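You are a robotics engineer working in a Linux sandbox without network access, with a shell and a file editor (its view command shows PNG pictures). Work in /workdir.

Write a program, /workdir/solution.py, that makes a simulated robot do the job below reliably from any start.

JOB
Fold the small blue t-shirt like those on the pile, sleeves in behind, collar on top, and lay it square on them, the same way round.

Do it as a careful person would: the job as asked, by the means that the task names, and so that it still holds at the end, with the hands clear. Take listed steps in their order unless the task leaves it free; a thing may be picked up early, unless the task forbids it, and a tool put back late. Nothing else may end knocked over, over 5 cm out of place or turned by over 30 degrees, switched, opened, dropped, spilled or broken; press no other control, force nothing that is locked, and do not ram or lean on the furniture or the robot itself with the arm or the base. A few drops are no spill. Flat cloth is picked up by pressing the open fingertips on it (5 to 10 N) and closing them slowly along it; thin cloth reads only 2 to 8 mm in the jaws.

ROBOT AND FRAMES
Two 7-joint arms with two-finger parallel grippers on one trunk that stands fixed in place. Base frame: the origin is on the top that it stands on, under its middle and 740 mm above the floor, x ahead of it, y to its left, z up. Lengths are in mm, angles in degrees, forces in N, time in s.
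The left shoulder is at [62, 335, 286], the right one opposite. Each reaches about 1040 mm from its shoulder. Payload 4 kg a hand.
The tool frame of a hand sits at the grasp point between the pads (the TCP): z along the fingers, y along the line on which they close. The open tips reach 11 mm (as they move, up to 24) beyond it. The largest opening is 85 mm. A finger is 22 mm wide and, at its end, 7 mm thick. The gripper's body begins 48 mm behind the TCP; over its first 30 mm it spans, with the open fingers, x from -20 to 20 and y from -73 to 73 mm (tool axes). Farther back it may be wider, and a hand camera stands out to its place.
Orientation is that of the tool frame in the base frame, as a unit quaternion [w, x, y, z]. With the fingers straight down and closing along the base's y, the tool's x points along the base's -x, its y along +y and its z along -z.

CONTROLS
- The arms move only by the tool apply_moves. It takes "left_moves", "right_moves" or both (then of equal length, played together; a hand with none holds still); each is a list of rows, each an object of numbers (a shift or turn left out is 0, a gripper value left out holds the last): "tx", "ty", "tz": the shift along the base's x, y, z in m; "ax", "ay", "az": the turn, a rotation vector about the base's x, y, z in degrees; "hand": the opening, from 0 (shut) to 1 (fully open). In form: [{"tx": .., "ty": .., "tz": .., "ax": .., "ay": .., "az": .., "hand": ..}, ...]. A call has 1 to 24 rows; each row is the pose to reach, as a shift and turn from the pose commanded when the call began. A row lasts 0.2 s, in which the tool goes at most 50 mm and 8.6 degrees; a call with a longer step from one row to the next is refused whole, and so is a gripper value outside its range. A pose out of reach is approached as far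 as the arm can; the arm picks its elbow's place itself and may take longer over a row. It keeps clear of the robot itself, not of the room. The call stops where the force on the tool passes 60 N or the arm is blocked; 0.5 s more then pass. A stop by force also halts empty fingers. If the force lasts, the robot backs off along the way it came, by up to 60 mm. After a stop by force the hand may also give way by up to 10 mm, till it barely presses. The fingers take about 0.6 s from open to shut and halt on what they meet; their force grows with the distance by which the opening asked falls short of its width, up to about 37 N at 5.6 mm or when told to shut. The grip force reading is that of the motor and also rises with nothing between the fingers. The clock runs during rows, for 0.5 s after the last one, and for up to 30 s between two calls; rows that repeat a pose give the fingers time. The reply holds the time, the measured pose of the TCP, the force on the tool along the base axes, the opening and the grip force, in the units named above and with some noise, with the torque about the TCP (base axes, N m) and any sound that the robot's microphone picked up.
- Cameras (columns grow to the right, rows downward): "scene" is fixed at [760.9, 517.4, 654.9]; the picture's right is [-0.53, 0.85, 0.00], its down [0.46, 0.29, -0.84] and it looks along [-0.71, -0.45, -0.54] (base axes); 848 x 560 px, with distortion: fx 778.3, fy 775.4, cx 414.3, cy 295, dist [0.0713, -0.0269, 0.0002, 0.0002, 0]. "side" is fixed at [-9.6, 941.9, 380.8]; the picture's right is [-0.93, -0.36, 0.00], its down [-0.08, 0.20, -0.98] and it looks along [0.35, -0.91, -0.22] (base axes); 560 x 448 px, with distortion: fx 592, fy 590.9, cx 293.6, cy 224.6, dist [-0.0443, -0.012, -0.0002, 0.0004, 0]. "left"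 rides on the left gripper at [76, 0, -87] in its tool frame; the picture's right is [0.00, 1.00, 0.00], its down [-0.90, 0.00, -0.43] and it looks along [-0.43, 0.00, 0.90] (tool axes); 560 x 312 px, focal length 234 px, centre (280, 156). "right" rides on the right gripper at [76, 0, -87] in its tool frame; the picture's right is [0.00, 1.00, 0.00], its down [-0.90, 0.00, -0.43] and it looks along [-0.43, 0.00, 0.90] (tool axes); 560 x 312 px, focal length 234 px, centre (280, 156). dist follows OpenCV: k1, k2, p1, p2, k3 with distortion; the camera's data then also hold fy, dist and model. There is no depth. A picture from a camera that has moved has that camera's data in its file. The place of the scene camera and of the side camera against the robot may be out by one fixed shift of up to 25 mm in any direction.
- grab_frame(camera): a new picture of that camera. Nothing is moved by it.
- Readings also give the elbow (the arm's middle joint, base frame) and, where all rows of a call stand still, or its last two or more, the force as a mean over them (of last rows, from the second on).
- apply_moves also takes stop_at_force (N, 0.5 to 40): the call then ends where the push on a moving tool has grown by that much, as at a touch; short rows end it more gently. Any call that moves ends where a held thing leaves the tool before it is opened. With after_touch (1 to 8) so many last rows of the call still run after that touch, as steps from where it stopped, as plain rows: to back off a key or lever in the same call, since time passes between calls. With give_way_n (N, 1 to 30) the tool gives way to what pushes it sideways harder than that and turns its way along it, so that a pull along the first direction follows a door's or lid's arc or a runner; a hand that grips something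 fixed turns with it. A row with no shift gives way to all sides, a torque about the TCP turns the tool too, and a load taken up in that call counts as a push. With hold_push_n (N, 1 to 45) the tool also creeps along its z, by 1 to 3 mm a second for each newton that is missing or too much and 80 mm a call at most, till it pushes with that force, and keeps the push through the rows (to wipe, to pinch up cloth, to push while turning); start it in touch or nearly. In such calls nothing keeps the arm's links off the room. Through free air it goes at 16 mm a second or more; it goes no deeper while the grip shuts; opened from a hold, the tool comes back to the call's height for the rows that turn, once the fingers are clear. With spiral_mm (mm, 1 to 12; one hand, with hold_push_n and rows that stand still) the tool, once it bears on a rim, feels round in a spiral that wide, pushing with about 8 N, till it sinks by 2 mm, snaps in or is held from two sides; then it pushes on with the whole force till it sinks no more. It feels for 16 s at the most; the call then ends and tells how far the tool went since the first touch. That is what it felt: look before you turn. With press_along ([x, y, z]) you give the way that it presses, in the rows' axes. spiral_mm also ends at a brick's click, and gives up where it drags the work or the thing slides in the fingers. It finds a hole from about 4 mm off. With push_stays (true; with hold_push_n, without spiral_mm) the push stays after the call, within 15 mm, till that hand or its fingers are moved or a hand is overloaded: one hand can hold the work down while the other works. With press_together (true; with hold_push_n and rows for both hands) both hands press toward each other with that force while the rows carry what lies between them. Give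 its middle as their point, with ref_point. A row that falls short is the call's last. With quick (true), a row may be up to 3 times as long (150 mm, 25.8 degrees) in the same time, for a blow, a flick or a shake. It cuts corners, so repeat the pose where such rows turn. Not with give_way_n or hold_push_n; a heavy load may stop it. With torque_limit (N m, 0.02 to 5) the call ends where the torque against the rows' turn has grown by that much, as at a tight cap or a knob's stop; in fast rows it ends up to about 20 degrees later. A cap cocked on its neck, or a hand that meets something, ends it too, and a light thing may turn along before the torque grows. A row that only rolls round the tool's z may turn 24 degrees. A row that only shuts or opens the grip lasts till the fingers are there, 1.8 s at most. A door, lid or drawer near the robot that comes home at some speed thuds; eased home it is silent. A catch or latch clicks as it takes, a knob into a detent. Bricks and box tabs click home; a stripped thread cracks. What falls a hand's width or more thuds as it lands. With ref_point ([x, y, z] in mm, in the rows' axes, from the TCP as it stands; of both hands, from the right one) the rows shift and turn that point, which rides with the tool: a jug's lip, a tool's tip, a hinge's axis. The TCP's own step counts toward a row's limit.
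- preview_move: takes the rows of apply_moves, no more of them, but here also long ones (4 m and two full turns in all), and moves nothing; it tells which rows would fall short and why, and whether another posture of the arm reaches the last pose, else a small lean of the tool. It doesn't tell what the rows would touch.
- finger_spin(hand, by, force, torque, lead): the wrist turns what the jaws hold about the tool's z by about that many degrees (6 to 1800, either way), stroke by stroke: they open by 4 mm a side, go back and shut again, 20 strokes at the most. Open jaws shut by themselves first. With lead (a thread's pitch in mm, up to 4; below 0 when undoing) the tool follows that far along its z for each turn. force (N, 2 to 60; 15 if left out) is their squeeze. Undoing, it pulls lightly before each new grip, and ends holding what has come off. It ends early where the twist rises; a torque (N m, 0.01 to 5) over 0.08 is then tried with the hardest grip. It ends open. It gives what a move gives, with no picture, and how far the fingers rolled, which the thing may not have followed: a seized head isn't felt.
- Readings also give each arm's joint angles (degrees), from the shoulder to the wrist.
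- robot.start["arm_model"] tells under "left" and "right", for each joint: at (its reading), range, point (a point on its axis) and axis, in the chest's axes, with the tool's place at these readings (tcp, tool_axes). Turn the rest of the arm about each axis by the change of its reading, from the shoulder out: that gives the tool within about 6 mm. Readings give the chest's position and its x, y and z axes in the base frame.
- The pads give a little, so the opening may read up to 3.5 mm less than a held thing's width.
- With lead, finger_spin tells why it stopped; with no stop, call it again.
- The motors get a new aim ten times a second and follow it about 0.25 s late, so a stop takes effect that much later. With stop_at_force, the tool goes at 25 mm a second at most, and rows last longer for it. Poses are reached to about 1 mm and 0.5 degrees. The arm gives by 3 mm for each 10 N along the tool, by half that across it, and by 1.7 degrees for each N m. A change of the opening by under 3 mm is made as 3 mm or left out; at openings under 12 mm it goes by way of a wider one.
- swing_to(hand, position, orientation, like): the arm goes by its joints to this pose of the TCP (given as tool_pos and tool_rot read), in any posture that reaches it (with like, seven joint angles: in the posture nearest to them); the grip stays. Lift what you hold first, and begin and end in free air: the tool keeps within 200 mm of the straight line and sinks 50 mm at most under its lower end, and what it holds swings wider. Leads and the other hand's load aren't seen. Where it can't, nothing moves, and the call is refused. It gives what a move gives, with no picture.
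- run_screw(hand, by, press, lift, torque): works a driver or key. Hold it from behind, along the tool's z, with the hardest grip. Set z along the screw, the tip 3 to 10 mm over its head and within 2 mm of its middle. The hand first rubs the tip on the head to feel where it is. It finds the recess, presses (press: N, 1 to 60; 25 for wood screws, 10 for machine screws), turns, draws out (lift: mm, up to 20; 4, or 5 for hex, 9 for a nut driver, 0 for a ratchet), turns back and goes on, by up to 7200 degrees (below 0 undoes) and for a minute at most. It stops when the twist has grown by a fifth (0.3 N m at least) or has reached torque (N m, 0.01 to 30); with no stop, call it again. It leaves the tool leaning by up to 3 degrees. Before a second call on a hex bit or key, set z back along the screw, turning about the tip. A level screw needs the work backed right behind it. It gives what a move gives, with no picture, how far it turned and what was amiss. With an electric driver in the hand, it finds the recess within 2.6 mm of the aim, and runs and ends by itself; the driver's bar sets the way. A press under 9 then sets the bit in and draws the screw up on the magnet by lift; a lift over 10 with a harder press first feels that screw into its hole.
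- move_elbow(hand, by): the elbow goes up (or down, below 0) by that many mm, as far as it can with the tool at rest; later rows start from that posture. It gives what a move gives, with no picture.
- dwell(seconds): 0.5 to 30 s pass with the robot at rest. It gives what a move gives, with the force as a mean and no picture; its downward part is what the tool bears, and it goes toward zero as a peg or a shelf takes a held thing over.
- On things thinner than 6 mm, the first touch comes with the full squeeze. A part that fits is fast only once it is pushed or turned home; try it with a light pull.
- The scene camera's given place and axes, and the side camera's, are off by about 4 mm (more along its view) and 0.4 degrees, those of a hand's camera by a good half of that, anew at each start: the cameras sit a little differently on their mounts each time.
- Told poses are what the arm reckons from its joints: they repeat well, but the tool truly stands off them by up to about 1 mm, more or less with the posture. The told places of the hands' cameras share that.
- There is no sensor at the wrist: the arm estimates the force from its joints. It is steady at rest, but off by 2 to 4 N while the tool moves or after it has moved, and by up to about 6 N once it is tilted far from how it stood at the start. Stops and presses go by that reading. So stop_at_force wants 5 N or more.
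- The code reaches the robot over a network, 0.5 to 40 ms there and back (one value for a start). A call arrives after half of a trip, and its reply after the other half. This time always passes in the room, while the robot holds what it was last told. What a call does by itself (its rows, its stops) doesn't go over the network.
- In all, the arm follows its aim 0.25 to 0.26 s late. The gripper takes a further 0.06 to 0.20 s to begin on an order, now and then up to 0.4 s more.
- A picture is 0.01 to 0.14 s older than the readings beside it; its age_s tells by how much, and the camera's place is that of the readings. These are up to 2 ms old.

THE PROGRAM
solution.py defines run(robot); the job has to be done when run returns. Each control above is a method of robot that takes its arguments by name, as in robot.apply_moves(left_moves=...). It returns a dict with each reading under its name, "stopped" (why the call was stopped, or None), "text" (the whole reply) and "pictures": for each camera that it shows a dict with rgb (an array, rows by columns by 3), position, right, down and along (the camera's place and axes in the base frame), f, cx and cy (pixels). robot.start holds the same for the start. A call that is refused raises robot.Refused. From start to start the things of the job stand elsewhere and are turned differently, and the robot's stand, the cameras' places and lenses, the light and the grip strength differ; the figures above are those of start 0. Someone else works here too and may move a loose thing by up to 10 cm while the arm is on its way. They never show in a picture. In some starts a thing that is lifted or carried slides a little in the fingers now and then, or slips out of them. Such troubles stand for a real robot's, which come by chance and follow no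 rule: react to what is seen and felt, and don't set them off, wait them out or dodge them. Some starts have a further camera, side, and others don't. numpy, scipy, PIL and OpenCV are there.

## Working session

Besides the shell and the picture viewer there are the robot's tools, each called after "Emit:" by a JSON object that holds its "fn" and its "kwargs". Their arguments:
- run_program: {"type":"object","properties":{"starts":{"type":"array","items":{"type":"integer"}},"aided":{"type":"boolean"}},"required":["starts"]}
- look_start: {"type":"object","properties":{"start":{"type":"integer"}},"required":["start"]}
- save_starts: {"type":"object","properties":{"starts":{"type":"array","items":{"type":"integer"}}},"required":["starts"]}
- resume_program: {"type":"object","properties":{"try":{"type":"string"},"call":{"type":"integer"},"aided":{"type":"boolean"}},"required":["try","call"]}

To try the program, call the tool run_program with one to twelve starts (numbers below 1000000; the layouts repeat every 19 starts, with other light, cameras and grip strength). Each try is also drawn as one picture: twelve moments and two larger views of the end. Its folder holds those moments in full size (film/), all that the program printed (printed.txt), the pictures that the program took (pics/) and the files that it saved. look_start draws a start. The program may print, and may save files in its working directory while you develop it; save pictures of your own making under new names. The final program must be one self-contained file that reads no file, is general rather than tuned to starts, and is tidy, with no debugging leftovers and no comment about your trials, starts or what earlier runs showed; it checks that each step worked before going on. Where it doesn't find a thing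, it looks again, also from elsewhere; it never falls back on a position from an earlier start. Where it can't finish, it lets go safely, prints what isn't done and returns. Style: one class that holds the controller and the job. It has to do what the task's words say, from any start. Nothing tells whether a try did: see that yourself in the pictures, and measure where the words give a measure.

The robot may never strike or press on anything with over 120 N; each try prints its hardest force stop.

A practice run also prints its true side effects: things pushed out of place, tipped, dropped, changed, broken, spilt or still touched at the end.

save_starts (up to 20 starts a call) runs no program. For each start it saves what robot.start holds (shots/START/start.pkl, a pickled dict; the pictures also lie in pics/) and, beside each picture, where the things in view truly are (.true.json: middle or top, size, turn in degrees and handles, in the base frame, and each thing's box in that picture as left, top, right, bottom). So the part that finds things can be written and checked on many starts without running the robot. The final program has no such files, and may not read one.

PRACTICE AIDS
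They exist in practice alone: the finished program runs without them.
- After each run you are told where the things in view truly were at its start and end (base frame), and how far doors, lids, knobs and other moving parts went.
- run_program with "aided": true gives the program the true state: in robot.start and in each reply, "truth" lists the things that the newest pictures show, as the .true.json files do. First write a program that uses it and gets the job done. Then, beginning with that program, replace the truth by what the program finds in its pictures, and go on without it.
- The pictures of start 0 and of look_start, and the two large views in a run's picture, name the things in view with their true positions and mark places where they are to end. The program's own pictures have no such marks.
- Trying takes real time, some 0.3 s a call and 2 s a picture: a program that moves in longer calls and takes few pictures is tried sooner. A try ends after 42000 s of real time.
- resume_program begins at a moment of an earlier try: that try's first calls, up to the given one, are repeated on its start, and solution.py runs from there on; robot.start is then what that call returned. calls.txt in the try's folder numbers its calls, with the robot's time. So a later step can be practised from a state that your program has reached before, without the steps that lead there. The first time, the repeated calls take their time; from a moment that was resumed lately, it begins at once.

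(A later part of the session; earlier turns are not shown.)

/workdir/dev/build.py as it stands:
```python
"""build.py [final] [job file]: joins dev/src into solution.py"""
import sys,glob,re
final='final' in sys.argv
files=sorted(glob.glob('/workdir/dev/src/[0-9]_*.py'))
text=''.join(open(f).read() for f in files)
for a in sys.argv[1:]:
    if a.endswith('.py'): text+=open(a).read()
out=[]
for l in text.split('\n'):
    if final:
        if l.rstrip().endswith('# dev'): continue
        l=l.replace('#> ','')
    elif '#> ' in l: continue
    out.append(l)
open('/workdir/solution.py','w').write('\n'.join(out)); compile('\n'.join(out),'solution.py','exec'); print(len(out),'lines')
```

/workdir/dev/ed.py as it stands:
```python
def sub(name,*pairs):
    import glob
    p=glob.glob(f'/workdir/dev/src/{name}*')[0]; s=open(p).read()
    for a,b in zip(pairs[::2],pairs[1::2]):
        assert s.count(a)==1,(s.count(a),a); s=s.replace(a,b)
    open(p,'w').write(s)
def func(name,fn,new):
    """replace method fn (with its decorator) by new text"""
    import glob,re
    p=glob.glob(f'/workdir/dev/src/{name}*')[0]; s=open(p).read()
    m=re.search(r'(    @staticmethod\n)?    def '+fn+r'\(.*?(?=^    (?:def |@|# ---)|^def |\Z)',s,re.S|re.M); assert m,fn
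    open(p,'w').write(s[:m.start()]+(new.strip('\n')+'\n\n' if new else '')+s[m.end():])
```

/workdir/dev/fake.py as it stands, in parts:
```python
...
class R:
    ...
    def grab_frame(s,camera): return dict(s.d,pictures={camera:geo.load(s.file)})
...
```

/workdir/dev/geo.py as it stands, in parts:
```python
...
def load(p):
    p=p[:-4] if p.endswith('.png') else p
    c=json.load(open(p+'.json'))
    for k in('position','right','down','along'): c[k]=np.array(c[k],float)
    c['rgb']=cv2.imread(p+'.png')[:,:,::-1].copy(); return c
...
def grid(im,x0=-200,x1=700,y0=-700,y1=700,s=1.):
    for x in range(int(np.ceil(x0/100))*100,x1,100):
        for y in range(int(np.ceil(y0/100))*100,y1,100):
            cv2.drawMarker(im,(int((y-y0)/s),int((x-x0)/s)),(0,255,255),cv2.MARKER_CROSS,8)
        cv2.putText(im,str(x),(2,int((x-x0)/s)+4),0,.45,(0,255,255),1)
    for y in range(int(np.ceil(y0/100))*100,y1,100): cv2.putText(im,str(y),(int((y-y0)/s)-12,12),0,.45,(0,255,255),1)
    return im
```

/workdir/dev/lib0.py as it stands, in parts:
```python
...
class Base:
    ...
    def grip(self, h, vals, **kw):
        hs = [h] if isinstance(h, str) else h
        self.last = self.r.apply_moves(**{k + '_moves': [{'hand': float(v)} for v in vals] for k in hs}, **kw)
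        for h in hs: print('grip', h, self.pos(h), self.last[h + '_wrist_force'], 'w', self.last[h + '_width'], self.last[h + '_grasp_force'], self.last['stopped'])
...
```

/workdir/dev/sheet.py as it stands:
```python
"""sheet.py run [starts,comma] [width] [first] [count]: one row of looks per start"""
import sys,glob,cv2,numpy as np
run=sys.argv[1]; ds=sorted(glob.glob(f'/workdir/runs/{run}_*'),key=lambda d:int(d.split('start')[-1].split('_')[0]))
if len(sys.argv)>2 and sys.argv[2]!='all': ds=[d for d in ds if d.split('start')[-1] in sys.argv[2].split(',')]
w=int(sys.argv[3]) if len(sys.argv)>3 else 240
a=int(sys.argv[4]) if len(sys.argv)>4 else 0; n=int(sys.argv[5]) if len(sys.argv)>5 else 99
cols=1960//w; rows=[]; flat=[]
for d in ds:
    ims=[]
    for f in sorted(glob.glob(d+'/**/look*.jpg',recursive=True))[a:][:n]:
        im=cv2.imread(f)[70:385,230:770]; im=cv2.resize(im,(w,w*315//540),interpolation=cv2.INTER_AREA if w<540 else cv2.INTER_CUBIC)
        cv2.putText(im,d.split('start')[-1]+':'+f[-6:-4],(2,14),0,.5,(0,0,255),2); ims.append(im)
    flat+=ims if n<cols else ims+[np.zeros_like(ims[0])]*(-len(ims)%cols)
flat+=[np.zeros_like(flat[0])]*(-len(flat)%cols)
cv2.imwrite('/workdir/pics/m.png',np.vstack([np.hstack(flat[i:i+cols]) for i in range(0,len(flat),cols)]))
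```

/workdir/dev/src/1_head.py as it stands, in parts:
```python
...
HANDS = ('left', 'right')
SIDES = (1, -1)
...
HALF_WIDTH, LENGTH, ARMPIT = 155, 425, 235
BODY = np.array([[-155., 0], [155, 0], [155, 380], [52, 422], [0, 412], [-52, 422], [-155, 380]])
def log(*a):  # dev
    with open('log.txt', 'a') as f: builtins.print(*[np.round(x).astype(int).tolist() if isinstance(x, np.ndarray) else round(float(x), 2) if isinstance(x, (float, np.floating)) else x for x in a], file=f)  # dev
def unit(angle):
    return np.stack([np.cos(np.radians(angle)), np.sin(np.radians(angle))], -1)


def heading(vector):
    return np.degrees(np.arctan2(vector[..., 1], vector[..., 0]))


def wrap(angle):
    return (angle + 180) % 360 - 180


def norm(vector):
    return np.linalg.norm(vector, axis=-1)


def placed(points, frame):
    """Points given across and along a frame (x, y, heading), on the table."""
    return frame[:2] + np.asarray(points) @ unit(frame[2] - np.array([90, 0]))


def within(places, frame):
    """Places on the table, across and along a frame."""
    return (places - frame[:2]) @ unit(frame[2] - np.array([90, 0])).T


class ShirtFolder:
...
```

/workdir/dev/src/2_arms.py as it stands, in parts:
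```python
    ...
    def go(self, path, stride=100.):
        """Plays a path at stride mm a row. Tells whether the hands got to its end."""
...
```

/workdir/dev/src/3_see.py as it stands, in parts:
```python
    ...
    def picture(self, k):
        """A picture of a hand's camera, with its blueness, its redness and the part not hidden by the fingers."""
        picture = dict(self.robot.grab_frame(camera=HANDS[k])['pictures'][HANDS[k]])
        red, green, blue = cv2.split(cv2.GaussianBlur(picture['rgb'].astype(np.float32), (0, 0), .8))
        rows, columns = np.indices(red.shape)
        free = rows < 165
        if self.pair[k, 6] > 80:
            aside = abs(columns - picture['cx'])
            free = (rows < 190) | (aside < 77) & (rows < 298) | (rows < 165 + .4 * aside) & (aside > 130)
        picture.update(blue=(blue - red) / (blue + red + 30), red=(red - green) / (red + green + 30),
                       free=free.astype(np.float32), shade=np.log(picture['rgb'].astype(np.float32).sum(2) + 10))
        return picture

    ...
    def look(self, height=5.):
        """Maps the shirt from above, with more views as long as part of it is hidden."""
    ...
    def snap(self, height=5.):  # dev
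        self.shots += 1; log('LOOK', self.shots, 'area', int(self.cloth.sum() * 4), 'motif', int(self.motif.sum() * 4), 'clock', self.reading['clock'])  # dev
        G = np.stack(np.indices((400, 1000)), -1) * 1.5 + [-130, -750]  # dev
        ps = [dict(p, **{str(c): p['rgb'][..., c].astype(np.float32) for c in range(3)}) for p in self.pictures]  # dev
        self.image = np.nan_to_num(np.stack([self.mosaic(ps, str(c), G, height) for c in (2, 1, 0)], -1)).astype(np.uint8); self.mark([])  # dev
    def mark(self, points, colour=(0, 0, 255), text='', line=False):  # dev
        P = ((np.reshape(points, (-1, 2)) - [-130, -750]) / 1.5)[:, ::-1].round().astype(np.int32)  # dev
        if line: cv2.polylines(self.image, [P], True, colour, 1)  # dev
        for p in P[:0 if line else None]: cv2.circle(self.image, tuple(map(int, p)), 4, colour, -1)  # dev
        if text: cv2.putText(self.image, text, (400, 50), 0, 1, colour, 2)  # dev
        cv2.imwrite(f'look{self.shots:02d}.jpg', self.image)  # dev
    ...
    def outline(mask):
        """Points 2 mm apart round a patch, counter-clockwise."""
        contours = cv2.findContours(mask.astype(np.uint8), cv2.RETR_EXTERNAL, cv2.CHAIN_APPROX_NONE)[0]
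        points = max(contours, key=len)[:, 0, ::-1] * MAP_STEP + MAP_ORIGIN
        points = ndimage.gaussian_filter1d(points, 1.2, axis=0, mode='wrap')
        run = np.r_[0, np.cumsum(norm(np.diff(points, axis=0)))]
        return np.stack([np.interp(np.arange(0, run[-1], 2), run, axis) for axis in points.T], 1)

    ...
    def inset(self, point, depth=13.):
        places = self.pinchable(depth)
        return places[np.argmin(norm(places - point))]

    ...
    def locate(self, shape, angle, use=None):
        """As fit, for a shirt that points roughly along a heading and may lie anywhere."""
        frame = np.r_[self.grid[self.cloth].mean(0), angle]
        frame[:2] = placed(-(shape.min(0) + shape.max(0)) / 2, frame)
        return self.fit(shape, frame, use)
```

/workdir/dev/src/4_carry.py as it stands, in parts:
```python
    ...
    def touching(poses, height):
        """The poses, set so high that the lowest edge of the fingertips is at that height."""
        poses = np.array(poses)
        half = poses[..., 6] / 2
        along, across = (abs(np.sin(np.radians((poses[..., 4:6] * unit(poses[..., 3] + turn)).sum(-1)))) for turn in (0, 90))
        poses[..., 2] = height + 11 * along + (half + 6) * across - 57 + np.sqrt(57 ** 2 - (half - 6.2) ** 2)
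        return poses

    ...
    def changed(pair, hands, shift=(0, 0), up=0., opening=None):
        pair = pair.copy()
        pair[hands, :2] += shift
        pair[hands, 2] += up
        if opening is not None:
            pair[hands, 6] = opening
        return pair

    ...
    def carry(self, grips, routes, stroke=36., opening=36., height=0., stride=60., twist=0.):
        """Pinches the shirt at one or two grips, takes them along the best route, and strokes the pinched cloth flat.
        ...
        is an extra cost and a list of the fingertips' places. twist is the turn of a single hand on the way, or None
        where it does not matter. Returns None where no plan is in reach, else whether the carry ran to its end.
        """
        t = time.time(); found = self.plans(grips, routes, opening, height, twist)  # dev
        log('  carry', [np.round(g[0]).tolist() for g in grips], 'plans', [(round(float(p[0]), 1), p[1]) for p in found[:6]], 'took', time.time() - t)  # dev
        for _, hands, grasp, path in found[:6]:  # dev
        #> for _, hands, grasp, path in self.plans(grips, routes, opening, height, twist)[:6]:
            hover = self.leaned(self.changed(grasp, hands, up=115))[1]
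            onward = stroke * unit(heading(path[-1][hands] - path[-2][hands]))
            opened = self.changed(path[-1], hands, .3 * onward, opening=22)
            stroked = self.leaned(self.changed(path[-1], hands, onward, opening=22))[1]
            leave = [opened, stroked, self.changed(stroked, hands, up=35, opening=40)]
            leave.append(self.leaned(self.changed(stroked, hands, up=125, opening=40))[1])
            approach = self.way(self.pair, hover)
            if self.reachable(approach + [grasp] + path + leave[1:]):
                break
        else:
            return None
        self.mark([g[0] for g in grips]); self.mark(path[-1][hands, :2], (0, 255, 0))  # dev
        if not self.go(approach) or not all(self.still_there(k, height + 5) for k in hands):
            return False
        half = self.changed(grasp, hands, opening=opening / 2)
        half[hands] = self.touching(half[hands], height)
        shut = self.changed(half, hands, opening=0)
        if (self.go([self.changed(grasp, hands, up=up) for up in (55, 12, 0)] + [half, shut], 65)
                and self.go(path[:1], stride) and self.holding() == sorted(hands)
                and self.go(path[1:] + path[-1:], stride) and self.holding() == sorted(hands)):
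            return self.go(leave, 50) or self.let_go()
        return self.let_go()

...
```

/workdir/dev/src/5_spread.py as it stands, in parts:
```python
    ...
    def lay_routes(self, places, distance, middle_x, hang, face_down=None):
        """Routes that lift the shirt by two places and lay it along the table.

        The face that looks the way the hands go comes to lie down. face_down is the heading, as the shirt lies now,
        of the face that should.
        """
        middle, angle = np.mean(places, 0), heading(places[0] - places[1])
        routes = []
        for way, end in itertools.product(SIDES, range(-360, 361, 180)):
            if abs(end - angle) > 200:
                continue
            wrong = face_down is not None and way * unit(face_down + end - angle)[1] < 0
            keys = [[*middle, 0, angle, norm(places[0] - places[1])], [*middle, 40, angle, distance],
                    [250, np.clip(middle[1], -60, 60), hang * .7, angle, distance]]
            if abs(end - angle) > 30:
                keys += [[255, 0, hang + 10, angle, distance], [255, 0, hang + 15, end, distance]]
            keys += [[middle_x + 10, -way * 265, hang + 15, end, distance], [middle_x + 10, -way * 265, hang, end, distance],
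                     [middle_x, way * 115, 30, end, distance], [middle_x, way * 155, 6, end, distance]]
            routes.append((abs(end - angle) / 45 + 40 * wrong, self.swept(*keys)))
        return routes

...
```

View /workdir/runs/008_start14/film.png

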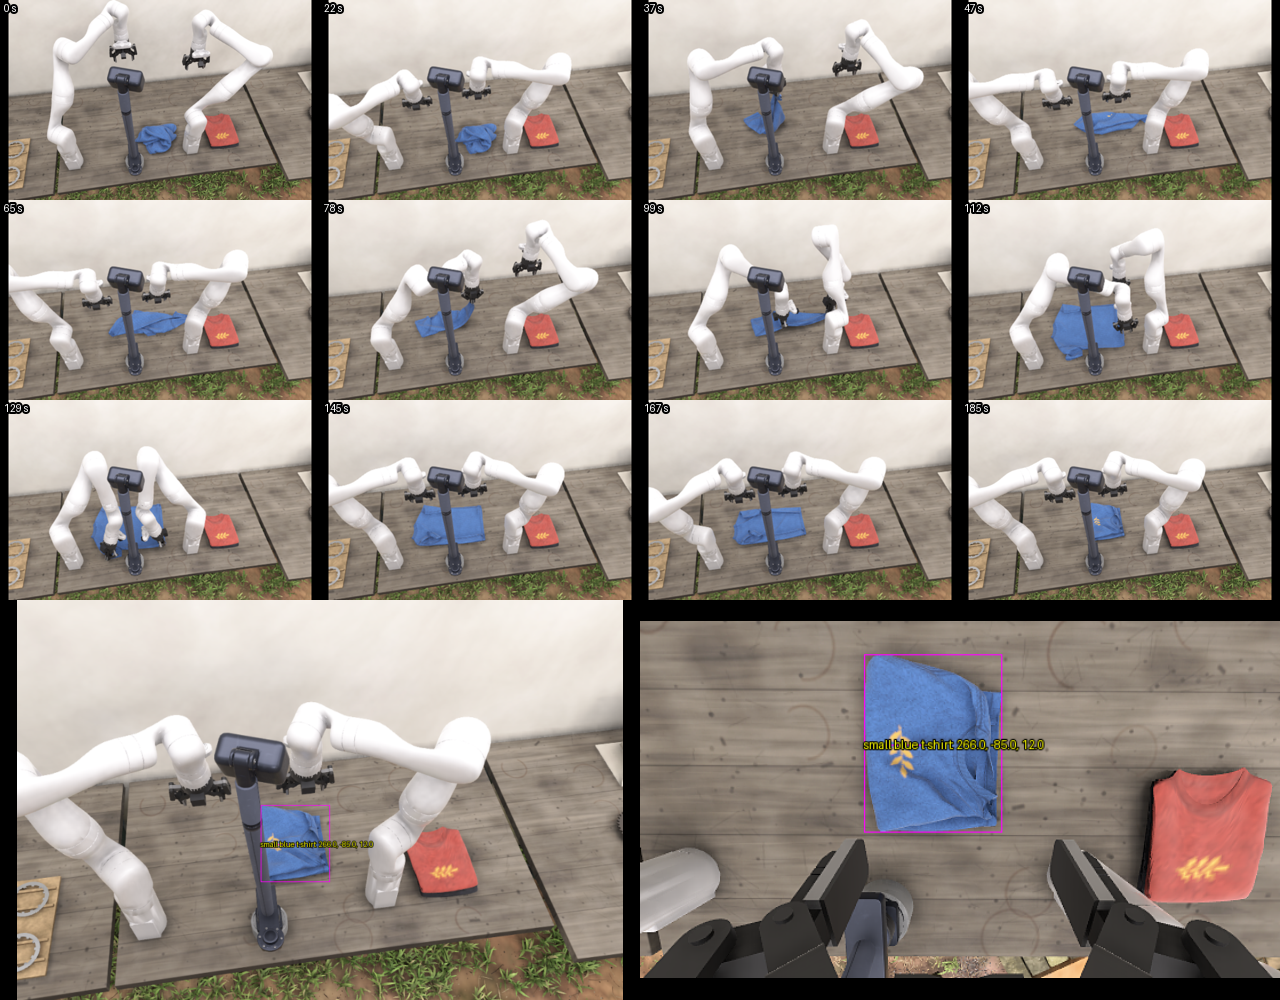

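View /workdir/pics/m.png

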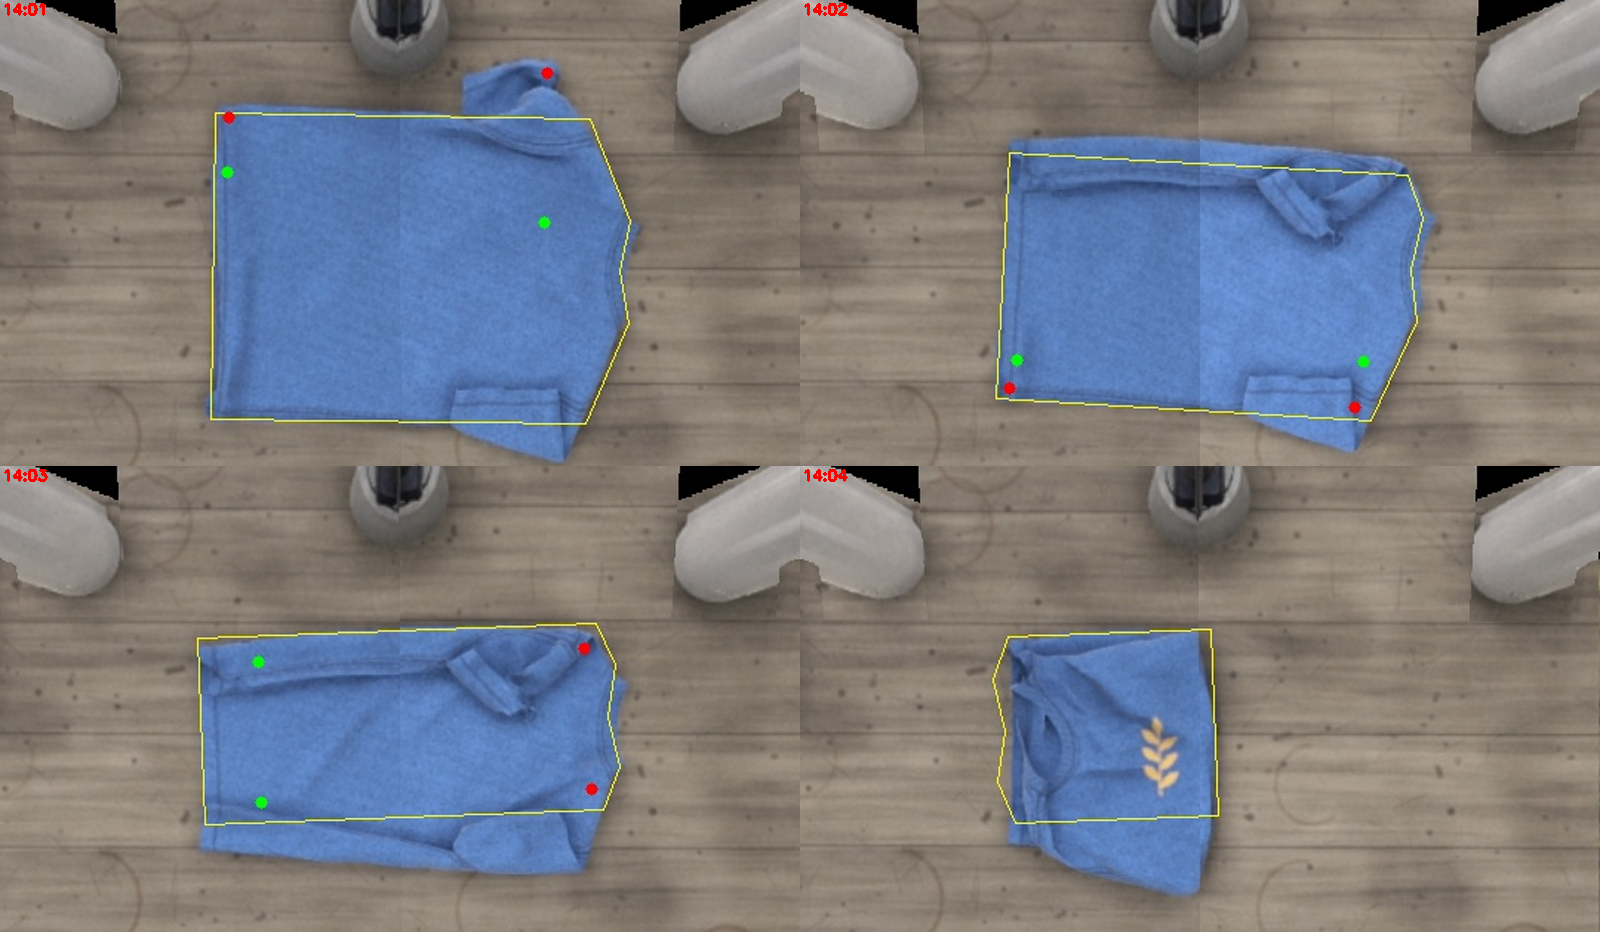

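```bash
cd /workdir/dev; cp src/6_fold.py old_fold_A.py; cat > src/6_fold.py <<'EOF'
    # ------------------------------------------------------------------ folding

    @staticmethod
    def trimmed(low=-HALF_WIDTH, high=HALF_WIDTH, start=0.):
        """The outline of the shirt's body between two lines along it, from a line across it up to the collar."""
        top = BODY[:1:-1]
        shape = np.clip(BODY, [low, start], [high, LENGTH])
        shape[2:, 1] = np.interp(shape[2:, 0], *top.T)
        return shape

    def tuck_under(self, places, outward, flap, pull, opening, height):
        """Pinches up a ridge at both ends of a fold line, lifts it till the flap beyond it hangs free, and lays
        the shirt down again over that flap."""
        taut = places + np.outer(SIDES, 3 * unit(heading(places[0] - places[1])))
        keys = [(-4, 14), (-.45 * flap, .5 * flap), (-.92 * flap, flap + 8), (-.72 * flap, flap - 8), (-.45 * flap, .55 * flap),
                (-22, 40), (pull, height + 8)]
        route = [np.c_[taut + shift * unit(outward), [z, z]] for shift, z in keys]
        return self.carry([(place, outward, (-8, 8)) for place in places], [(0, route)], opening, opening, height, 35)

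    def fold(self, frame, width, length):
        outer = 1 if placed([1, 0], frame)[0] > frame[0] else -1
        ends = np.array([[width / 2 + 2, 14], [width / 2 + 2, 390]])
        log('fold 1', self.tuck_under(placed(ends * [outer, 1], frame), frame[2] - 90 * outer, 136, 40, 32, 0))
        self.look()
        shape = self.trimmed(*sorted((outer * width / 2, -outer * HALF_WIDTH)))
        frame, points, misfit = self.locate(shape, frame[2], lambda u, v: (outer * u < width / 2 - 1) & ((v < ARMPIT - 30) | (abs(u) < 135)))
        self.mark(placed(shape, frame), (0, 255, 255), line=True); log('half', frame, misfit[::2])  # dev
        log('fold 2', self.tuck_under(placed(ends * [-outer, 1], frame), frame[2] + 90 * outer, 136, 20, 32, 0))
        self.look(8)
        shape = self.trimmed(-width / 2, width / 2)
        frame, points, misfit = self.locate(shape, frame[2])
        self.mark(placed(shape, frame), (0, 255, 255), line=True); log('strip', frame, misfit[::2])  # dev
        line = LENGTH - length - 4
        places = np.array([self.inset(p, 15) for p in placed([[-width / 2 - 20, line], [width / 2 + 20, line]], frame)])
        log('fold 3', self.tuck_under(places, frame[2] + 180, line + 10, 30, 44, 1.5))
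        self.look(14)
        shape = self.trimmed(-width / 2, width / 2, LENGTH - length)
        frame, points, misfit = self.locate(shape, frame[2])
        self.mark(placed(shape, frame), (0, 255, 255), line=True); log('packet', frame, misfit[::2])  # dev

EOF
cat > job_fold.py <<'EOF'
def run(robot):
    f = ShirtFolder(robot)
    def flat():
        f.look()
        use = lambda u, v: (v < ARMPIT - 30) | (abs(u) < 135)
        frame, points, misfit = min((f.locate(BODY, a, use) for a in (90, -90)), key=lambda t: np.minimum(abs(t[2][use(*t[1].T)]), 15).mean())
        f.mark(placed(BODY, frame), (0, 255, 255), line=True); log('flat', frame, misfit[::2])
        return frame
    try:
        frame = flat()
        if f.motif.sum() < 50:
            up = frame[2]
            places = np.array([f.inset(c, 12) for c in placed(BODY[:2] * 1.1 - [0, 15], frame)])
            grips = [(places[0], up - 40, (-10, 10)), (places[1], up + 40, (-10, 10))]
            log('flip', f.carry(grips, f.lay_routes(places, 270, 240, 400, up), opening=32))
            frame = flat()
        f.fold(frame, 189, 229)
    except Exception: log(traceback.format_exc()); print(traceback.format_exc()[-300:])
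EOF
python3 build.py job_fold.py; cat fake.py | head -80
```

```text
774 lines
"""kinematic stand-in: real pictures are replayed, arms tracked by DLS"""
import sys,pickle,numpy as np,os
sys.path.insert(0,'/workdir'); sys.path.insert(0,'/workdir/dev')
import solution as S, kin, geo, core2
from scipy.spatial.transform import Rotation as Rot
np.set_printoptions(suppress=True,linewidth=200,precision=2)
os.makedirs('/tmp/w',exist_ok=True); os.chdir('/tmp/w')
def show(*a): print(*[np.round(x).astype(int).tolist() if isinstance(x, np.ndarray) else round(float(x), 2) if isinstance(x, (float, np.floating)) else x for x in a])
S.log=show
class R:
    class Refused(Exception): pass
    def __init__(s,n=0):
        s.start=pickle.load(open(f'/workdir/shots/{n}/start.pkl','rb')); s.d=dict(s.start,text=''); s.b=core2.Core(s)
    def set(s,d,h,p,Q,q,i):
        q,e=kin.track(s.b,h,q,p,Q.as_matrix()); x,y,z,w=Q.as_quat()
        if e>2: d['text']+=f' XXX {h} short row {i} {p.round()} {e:.0f} {q.round()}'
        d.update({h+'_tool_pos':p.round(1),h+'_tool_rot':[w,x,y,z],h+'_joint angles':q,h+'_elbow':s.b.chain(h,q)[0][3]})
    def swing_to(s,hand,position,orientation,like):
        s.set(s.d,hand,np.array(position),Rot.from_quat(np.roll(orientation,-1)),like,0); return dict(s.d)
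    def preview_move(s,lim=None,**k):
        d=dict(s.d,text='')
        for h in S.HANDS:
            pp=p0=np.array(d[h+'_tool_pos']); Qp=Q0=Rot.from_quat(np.roll(d[h+'_tool_rot'],-1))
            for i,r in enumerate(k.get(h+'_moves',[])):
                p=p0+1000*np.array([r['tx'],r['ty'],r['tz']]); Q=Rot.from_rotvec([r['ax'],r['ay'],r['az']],degrees=True)*Q0
                if lim: assert np.linalg.norm(p-pp)<=50*lim and np.degrees((Q*Qp.inv()).magnitude())<=8.6*lim,'row too long'
                s.set(d,h,p,Q,d[h+'_joint angles'],i); pp,Qp=p,Q
                if 'hand' in r: d[h+'_width']=max(3,85*r['hand'])
        d['clock']+=.5+.2*max(len(v) for v in k.values() if isinstance(v,list))
        return d
    def apply_moves(s,quick=False,**k):
        s.d=s.preview_move(3 if quick else 1,**k); return dict(s.d)
    def grab_frame(s,camera): return dict(s.d,pictures={camera:geo.load(s.file)})
def make(n=0):
    r=R(n); f=S.ShirtFolder(r); f.still_there=lambda *a:True; return r,f
def see(r,f,files,h=5.):
    ps=[]; keep=f.pair.copy(); f.pair[:,6]=85
    for x in files: r.file=x; ps.append(f.picture(0))
    f.pair=keep; ok=f.map_cloth(ps,h); f.snap(h); return ok
def looks(d):
    """picture files of each look of a run folder"""
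    import glob,json
    out=[]
    for f in sorted(glob.glob(d+'/pics/*t.png')):
        if '/000_' in f: continue
        p=json.load(open(f[:-3]+'json'))['position']
        if p[2]<330: continue
        if 'left' in f and p[2]<420: out.append([])
        if out: out[-1].append(f)
    return out
def sheet(ims,w,out='/workdir/pics/m.png'):
    import cv2
    cols=1960//w; flat=[]
    for name,im in ims:
        im=im[70:385,230:770]; im=cv2.resize(im,(w,w*315//540),interpolation=cv2.INTER_AREA if w<540 else cv2.INTER_CUBIC); cv2.putText(im,name,(2,14),0,.5,(0,0,255),2); flat.append(im)
    flat+=[np.zeros_like(flat[0])]*(-len(flat)%cols)
    cv2.imwrite(out,np.vstack([np.hstack(flat[i:i+cols]) for i in range(0,len(flat),cols)]))
```

Emit:
{"fn": "resume_program", "kwargs": {"try": "007_start14", "call": 62, "aided": true}}

```text
start 14: the program ran to its end; ended at 200 s after 53 calls; force stops 0; side effects: none; picture: runs/009_start14/film.png
truly, at the start (base frame, mm): small blue t-shirt middle [144.0, -153.0, 26.0], its own corners (two of the hem, then the upper outer ends) [[159.0, -165.0, 1.0], [142.0, -100.0, 1.0], [130.0, -60.0, 5.0], [188.0, -242.0, 1.0]], the middle of its top edge [174.0, -42.0, 1.0], 24% lying open; folded old t-shirt middle [136.0, -520.0, 31.0], turned -89.0 degrees; folded old t-shirt middle [135.0, -528.0, 10.0], turned -91.0 degrees
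truly, at the end (base frame, mm): small blue t-shirt middle [256.0, -13.0, 13.0], its own corners (two of the hem, then the upper outer ends) [[414.0, -22.0, 47.0], [205.0, -92.0, 5.0], [91.0, -53.0, 3.0], [310.0, -49.0, 10.0]], the middle of its top edge [258.0, -127.0, 2.0], 41% lying open
```

```bash
cd /workdir; grep -v "^      \|rows\|hover" runs/009_start14/log.txt | cut -c1-330; python3 dev/sheet.py 009 14 650
```

```text
LOOK 1 area 135820 motif 0 clock 118.2
flat [245, -190, 89] [-3, -4, 0, 2, 2, 2, 2, -1, -1, -1, -1, -1, -3, -4, -4, -2, -2, 0, 5, 1, 0, 1, 1, 1, 2, 2, 2, 2, 2, 1, 1, 3, 3, 3, 4, 12, 17, 22, 27, 31, 31, 16, 2, -5, -5, -4, -5, -6, -6, -2, 0, 2, 5, 5, 8, -2, -1, -1, -1, -2, -4, -6, 5, 17, 29, 41, 50, 36, 20, 5, 2, 4, 5, 6, 5, 4, 6, 6, 7, 8, 9, 9, 9, 10, 7]
  carry [[96.0, -172.0], [388.0, -182.0]] plans [(0.7, [0, 1]), (0.7, [0, 1]), (6.7, [1, 0]), (6.7, [1, 0]), (9.6, [0, 1]), (9.6, [0, 1])] took 4.24
   gaps 21.0 27.65 39.25
   preview 24 left hand would fall short: row 5, 6, 7, 8, 9, 10, 11, 12, 13, 14, 15, 16, 17, 18, 21 (row 5: the arm would meet the robot's body; short by 12.0 mm and 58.0 degrees; another posture of the arm reaches the last pose)
   gaps 21.0 27.65 39.25
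   preview 22 left hand would fall short: row 12, 13 (row 12: the arm would meet the other arm; short by 4.0 mm and 0.0 degrees; another posture of the arm reaches the last pose)
   gaps 43.14 66.63 21.19
flip True
LOOK 2 area 130304 motif 1488 clock 151.6
flat [228, 186, -93] [5, 2, 1, 0, -1, -2, -2, -1, -1, -1, 0, -1, -2, -2, -1, 0, 0, 0, 2, 0, 1, 1, 1, 1, 2, 2, 2, 4, 5, 7, 9, 10, 13, 25, 38, 49, 54, 44, 34, 21, 8, -5, -19, -24, -23, -23, -23, -19, -17, -26, -26, -24, -21, -20, -16, -21, -24, -24, -23, -23, -24, -25, -11, 3, 17, 27, 26, 27, 26, 25, 15, 1, 0, 0, 3, 4, 5, 6, 7, 8,
  carry [[324.0, 167.0], [304.0, -208.0]] plans [(0.2, [0, 1]), (0.2, [0, 1]), (0.2, [0, 1]), (0.2, [0, 1])] took 0.31
   gaps 138.75 54.89 32.55
fold 1 True
LOOK 3 area 102280 motif 1396 clock 168.8
half [290, 185, -95] [4, 2, 1, 0, 0, 0, 0, -1, -2, -2, -3, -3, -2, -1, 1, -1, -3, -1, -1, -1, 0, -1, 0, 1, 2, 3, 4, 5, 6, 14, 29, 44, 58, 48, 38, 26, 13, 0, -14, -27, -26, -26, -26, -26, -24, -22, -26, -28, -27, -27, -27, -22, -22, -26, -20, -8, -3, -4, -5, -7, -7, -7, -8, -8, -7, -8, -7, -7, -5, -6, -5, -5, -4, -2, -1, 1, 9, 19
  carry [[192.0, 179.0], [161.0, -196.0]] plans [(5.3, [0, 1])] took 0.2
   gaps 79.85 55.69 56.38
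  LET GO [0]
fold 2 False
LOOK 4 area 100140 motif 1412 clock 182.4
strip [225, 200, -85] [-23, -22, -20, -21, -19, -18, -16, -10, -4, -2, 1, -8, -11, -5, -1, 4, 7, 11, 14, 18, 21, 26, 30, 34, 38, 45, 56, 69, 82, 72, 60, 47, 34, 21, 7, -5, -19, -19, -16, -23, -21, -17, -10, -7, 0, -5, -2, -5, -4, -5, -3, 0, 2, 3, 6, 9, 11, 15, 18, 22, 25, 29, 30, 34, 37, 41, 45, 48, 45, 30, 14, -2, -17]
  carry [[350.0, 24.0], [130.0, -2.0]] plans [(1.3, [0, 1]), (1.3, [1, 0]), (1.7, [0, 1]), (1.8, [1, 0]), (8.5, [0, 1]), (8.6, [0, 1])] took 0.68
   gaps 46.47 40.12 17.71
fold 3 True
LOOK 5 area 59684 motif 1208 clock 200.1
packet [275, 285, -90] [-2, 3, 4, 4, 1, -2, -6, -8, -12, -15, -16, -18, -6, 9, 23, 39, 54, 69, 85, 80, 66, 52, 38, 24, 11, 5, 6, -5, -4, -1, 2, 2, 5, -5, -4, -4, -2, -2, 1, 5, 5, 13, 24, 18, 13, 10, 5, 0, -5]
```

View /workdir/pics/m.png

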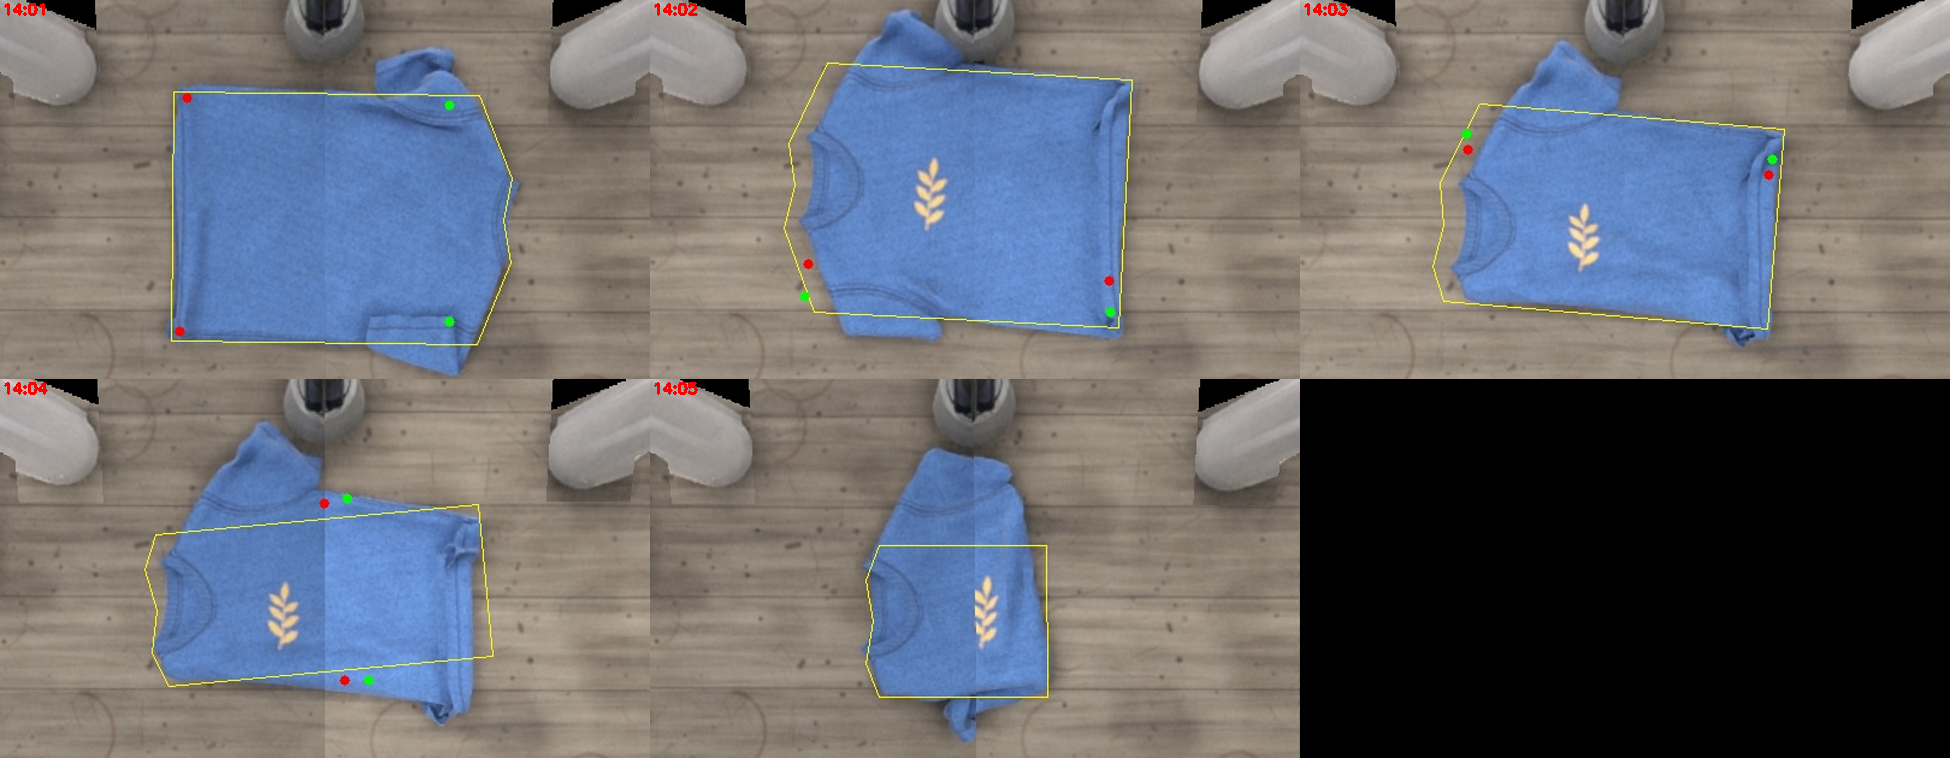

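```bash
cd /workdir; ls runs/009_start14/pics | grep png | tr '\n' ' '; ls runs/009_start14/film | tr '\n' ' '; sed -n 60,84p runs/009_start14/calls.txt | cut -c1-90
```

```text
079_right.png 081_left.png 082_right.png 088_right.png 089_left.png 100_left.png 101_right.png 104_left.png 105_right.png 113_left.png 114_right.png 117_left.png 118_right.png 127_left.png 128_right.png 131_left.png 132_right.png 139_left.png 140_right.png 00_117s.png 01_123s.png 02_130s.png 03_130s.png 04_137s.png 05_151s.png 06_159s.png 07_169s.png 08_178s.png 09_178s.png 10_191s.png 11_200s.png 60 116.9 s apply_moves
61 116.9 s grab_frame
62 116.9 s grab_frame
63 118.2 s apply_moves
64 118.2 s grab_frame
65 118.2 s grab_frame
66 123.0 s preview_move
67 123.1 s preview_move
68 123.2 s preview_move
69 126.9 s apply_moves
70 126.9 s grab_frame
71 126.9 s grab_frame
72 129.3 s apply_moves
73 130.3 s apply_moves
74 137.4 s apply_moves
75 139.1 s apply_moves
76 142.6 s apply_moves
77 150.9 s swing_to
78 151.6 s apply_moves
79 151.6 s grab_frame
80 151.6 s grab_frame
81 152.5 s preview_move
82 156.4 s apply_moves
83 156.4 s grab_frame
84 156.5 s grab_frame
```

```bash
cd /workdir; python3 - <<'EOF'
import cv2,numpy as np,json
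d='runs/009_start14/pics/'
for n in ['100_left','104_left','117_left']: print(n,np.round(json.load(open(d+n+'.json'))['position']))
ims=[cv2.resize(cv2.imread(d+n+'.png'),None,fx=1.7,fy=1.7,interpolation=cv2.INTER_CUBIC) for n in ['104_left','117_left']]
cv2.imwrite('pics/m.png',np.hstack(ims))
EOF
grep -A40 "gaps 43.14" runs/009_start14/log.txt | cut -c1-150 | sed -n 5,20p
```

```text
100_left [267. 130. 438.]
104_left [320.  92. 225.]
117_left [191.  86. 209.]
   hover wrong 0
   hover wrong 0
  [129.3] rows 5 real 59 
      l [388, -182, 0, -141, 0, 0, 0] err [0, 0, 3, 0] F [-2, 1, 2] w 2.8 q [32, 74, -66, 68, 65, 75, 48] el [406, 125, 410]
      r [99, -176, 4, 134, 17, -17, 0] err [0, 0, 2, 0] F [4, 0, 7] w 4.0 q [85, 40, -24, 142, 51, 35, -23] el [90, -66, 612]
  [130.3] rows 1 real 75 
      l [377, -182, 40, -141, 0, 0, 0] err [0, 1, 1, 0] F [-1, 0, -1] w 2.8 q [32, 70, -68, 68, 63, 78, 48] el [398, 127, 434]
      r [107, -172, 44, 139, 12, -18, 0] err [0, -1, 0, 0] F [0, -1, 0] w 3.6 q [65, 34, -41, 140, 44, 45, -6] el [165, -122, 636]
  [137.4] rows 24 real 199 
      l [375, 155, 6, -139, 0, 0, 0] err [1, 0, 1, 0] F [0, 1, 0] w 2.4 q [-14, 62, -70, 121, 73, 60, 42] el [414, 429, 492]
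      r [105, 155, 6, 141, 0, 0, 0] err [0, 0, 2, 0] F [0, -2, 3] w 3.6 q [64, 50, -34, 97, 37, 45, 25] el [205, -46, 561]
  [139.1] rows 5 real 223 
      l [375, 191, 131, -139, 0, 0, 40] err [0, 0, 0, 0] F [-1, 0, -2] w 40.0 q [-28, 50, -87, 117, 54, 71, 58] el [335, 489, 562]
      r [105, 191, 131, 141, 5, 10, 40] err [0, 0, 0, 0] F [0, 0, 0] w 39.6 q [64, 36, -37, 96, 36, 50, 24] el [172, -113, 628]
flip True
  [142.6] rows 8 real 256 
```

View /workdir/pics/m.png

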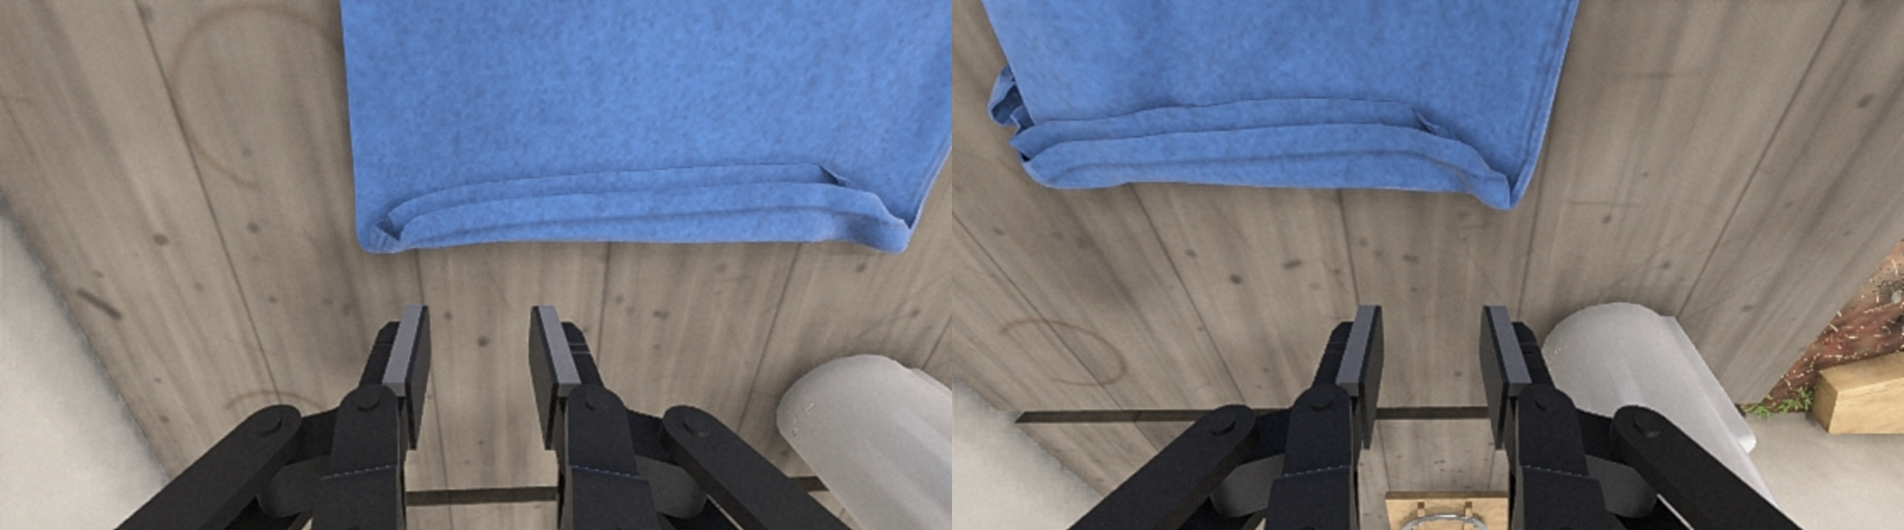

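```bash
cd /workdir/dev; python3 - <<'EOF'
from ed import *
sub('4',"""            onward = stroke * unit(heading(path[-1][hands] - path[-2][hands]))
""","""            inward = np.array([grip[1] for grip in grips])
            inward += wrap(2 * (grasp[hands, 3] + 90 - inward)) / 2
            travel = unit(heading(path[-1][hands] - path[-2][hands]))
            onward = -stroke * unit(inward + path[-1][hands, 3] - grasp[hands, 3])
            onward -= 2 * travel * np.minimum(0, (onward * travel).sum(1))[:, None]
""",
"""        half = self.changed(grasp, hands, opening=opening / 2)
        half[hands] = self.touching(half[hands], height)
        shut = self.changed(half, hands, opening=0)
        if (self.go([self.changed(grasp, hands, up=up) for up in (55, 12, 0)] + [half, shut], 65)
""","""        pinch = [self.changed(grasp, hands, up=up) for up in (55, 12, 0)]
        for shift, left in ((.25, .5), (.5, .2)):
            pinch.append(self.changed(grasp, hands, shift * opening * unit(inward), opening=left * opening))
            pinch[-1][hands] = self.touching(pinch[-1][hands], height)
        if (self.go(pinch + [self.changed(pinch[-1], hands, opening=0)], 65)
""")
sub('3',"""        G = np.stack(np.indices((400, 1000))""","""        log('   truth', [str(t)[:330] for t in self.truth or [] if 'blue' in str(t)])  # dev
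        G = np.stack(np.indices((400, 1000))""",
"""        picture = dict(self.robot.grab_frame(camera=HANDS[k])['pictures'][HANDS[k]])
""","""        reply = self.robot.grab_frame(camera=HANDS[k]); self.truth = reply.get('truth'); picture = dict(reply['pictures'][HANDS[k]])  # dev
        #> picture = dict(self.robot.grab_frame(camera=HANDS[k])['pictures'][HANDS[k]])
""")
sub('5',"""            keys += [[middle_x + 10, -way * 265, hang + 15, end, distance], [middle_x + 10, -way * 265, hang, end, distance],
                     [middle_x, way * 115, 30, end, distance], [middle_x, way * 155, 6, end, distance]]
""","""            keys += [[middle_x + x, way * y, z, end + 5 * way, distance]
                     for x, y, z in ((38, -265, hang + 15), (38, -265, hang), (4, 120, 30), (0, 170, 6))]
""","keys = [[*middle, 0, angle, norm(places[0] - places[1])], ","keys = [[*middle, 0, angle, distance], ")
sub('6',"[(place, outward, (-8, 8))","[(place, outward + 180, (-8, 8))","keys = [(-4, 14),","keys = [(-opening / 2 - 4, 14),")
EOF
cat > job_fold.py <<'EOF'
def run(robot):
    f = ShirtFolder(robot)
    def flat():
        f.look()
        use = lambda u, v: (v < ARMPIT - 30) | (abs(u) < 135)
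        frame, points, misfit = min((f.locate(BODY, a, use) for a in (90, -90)), key=lambda t: np.minimum(abs(t[2][use(*t[1].T)]), 15).mean())
        f.mark(placed(BODY, frame), (0, 255, 255), line=True); log('flat', frame, misfit[::4], 'print', within(f.grid[f.motif].mean(0), frame) if f.motif.any() else 0)
        return frame
    try:
        frame = flat()
        for flip in (0, 180):
            up = frame[2]
            line = f.outline(f.cloth)
            corners = np.array([line[np.argmax(within(line, frame) @ [s, -1])] for s in (-1, 1)])
            along = heading(corners[1] - corners[0])
            places = corners + np.outer(SIDES, 12 * unit(along)) + 3 * unit(along + 90)
            grips = [(places[0], along, (-10, 10)), (places[1], along + 180, (-10, 10))]
            log('flip', flip, norm(corners[1] - corners[0]), f.carry(grips, f.lay_routes(places, 264, 220, 400, up + flip), stroke=28, opening=32))
            frame = flat()
        f.fold(frame, 189, 229)
    except Exception: log(traceback.format_exc()); print(traceback.format_exc()[-300:])
EOF
python3 build.py job_fold.py
```

```text
783 lines
```

Emit:
{"fn": "resume_program", "kwargs": {"try": "007_start14", "call": 62, "aided": true}}

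```text
start 14: the program ran to its end; ended at 237 s after 66 calls; force stops 0; side effects: old tee is still touched; picture: runs/010_start14/film.png
truly, at the start (base frame, mm): small blue t-shirt middle [144.0, -153.0, 26.0], its own corners (two of the hem, then the upper outer ends) [[159.0, -165.0, 1.0], [142.0, -100.0, 1.0], [130.0, -60.0, 5.0], [188.0, -242.0, 1.0]], the middle of its top edge [174.0, -42.0, 1.0], 24% lying open; folded old t-shirt middle [136.0, -520.0, 31.0], turned -89.0 degrees; folded old t-shirt middle [135.0, -528.0, 10.0], turned -91.0 degrees
truly, at the end (base frame, mm): small blue t-shirt middle [223.0, -54.0, 10.0], its own corners (two of the hem, then the upper outer ends) [[326.0, -106.0, 2.0], [79.0, -149.0, 2.0], [37.0, -58.0, 3.0], [369.0, -123.0, 6.0]], the middle of its top edge [240.0, -143.0, 19.0], 45% lying open
```

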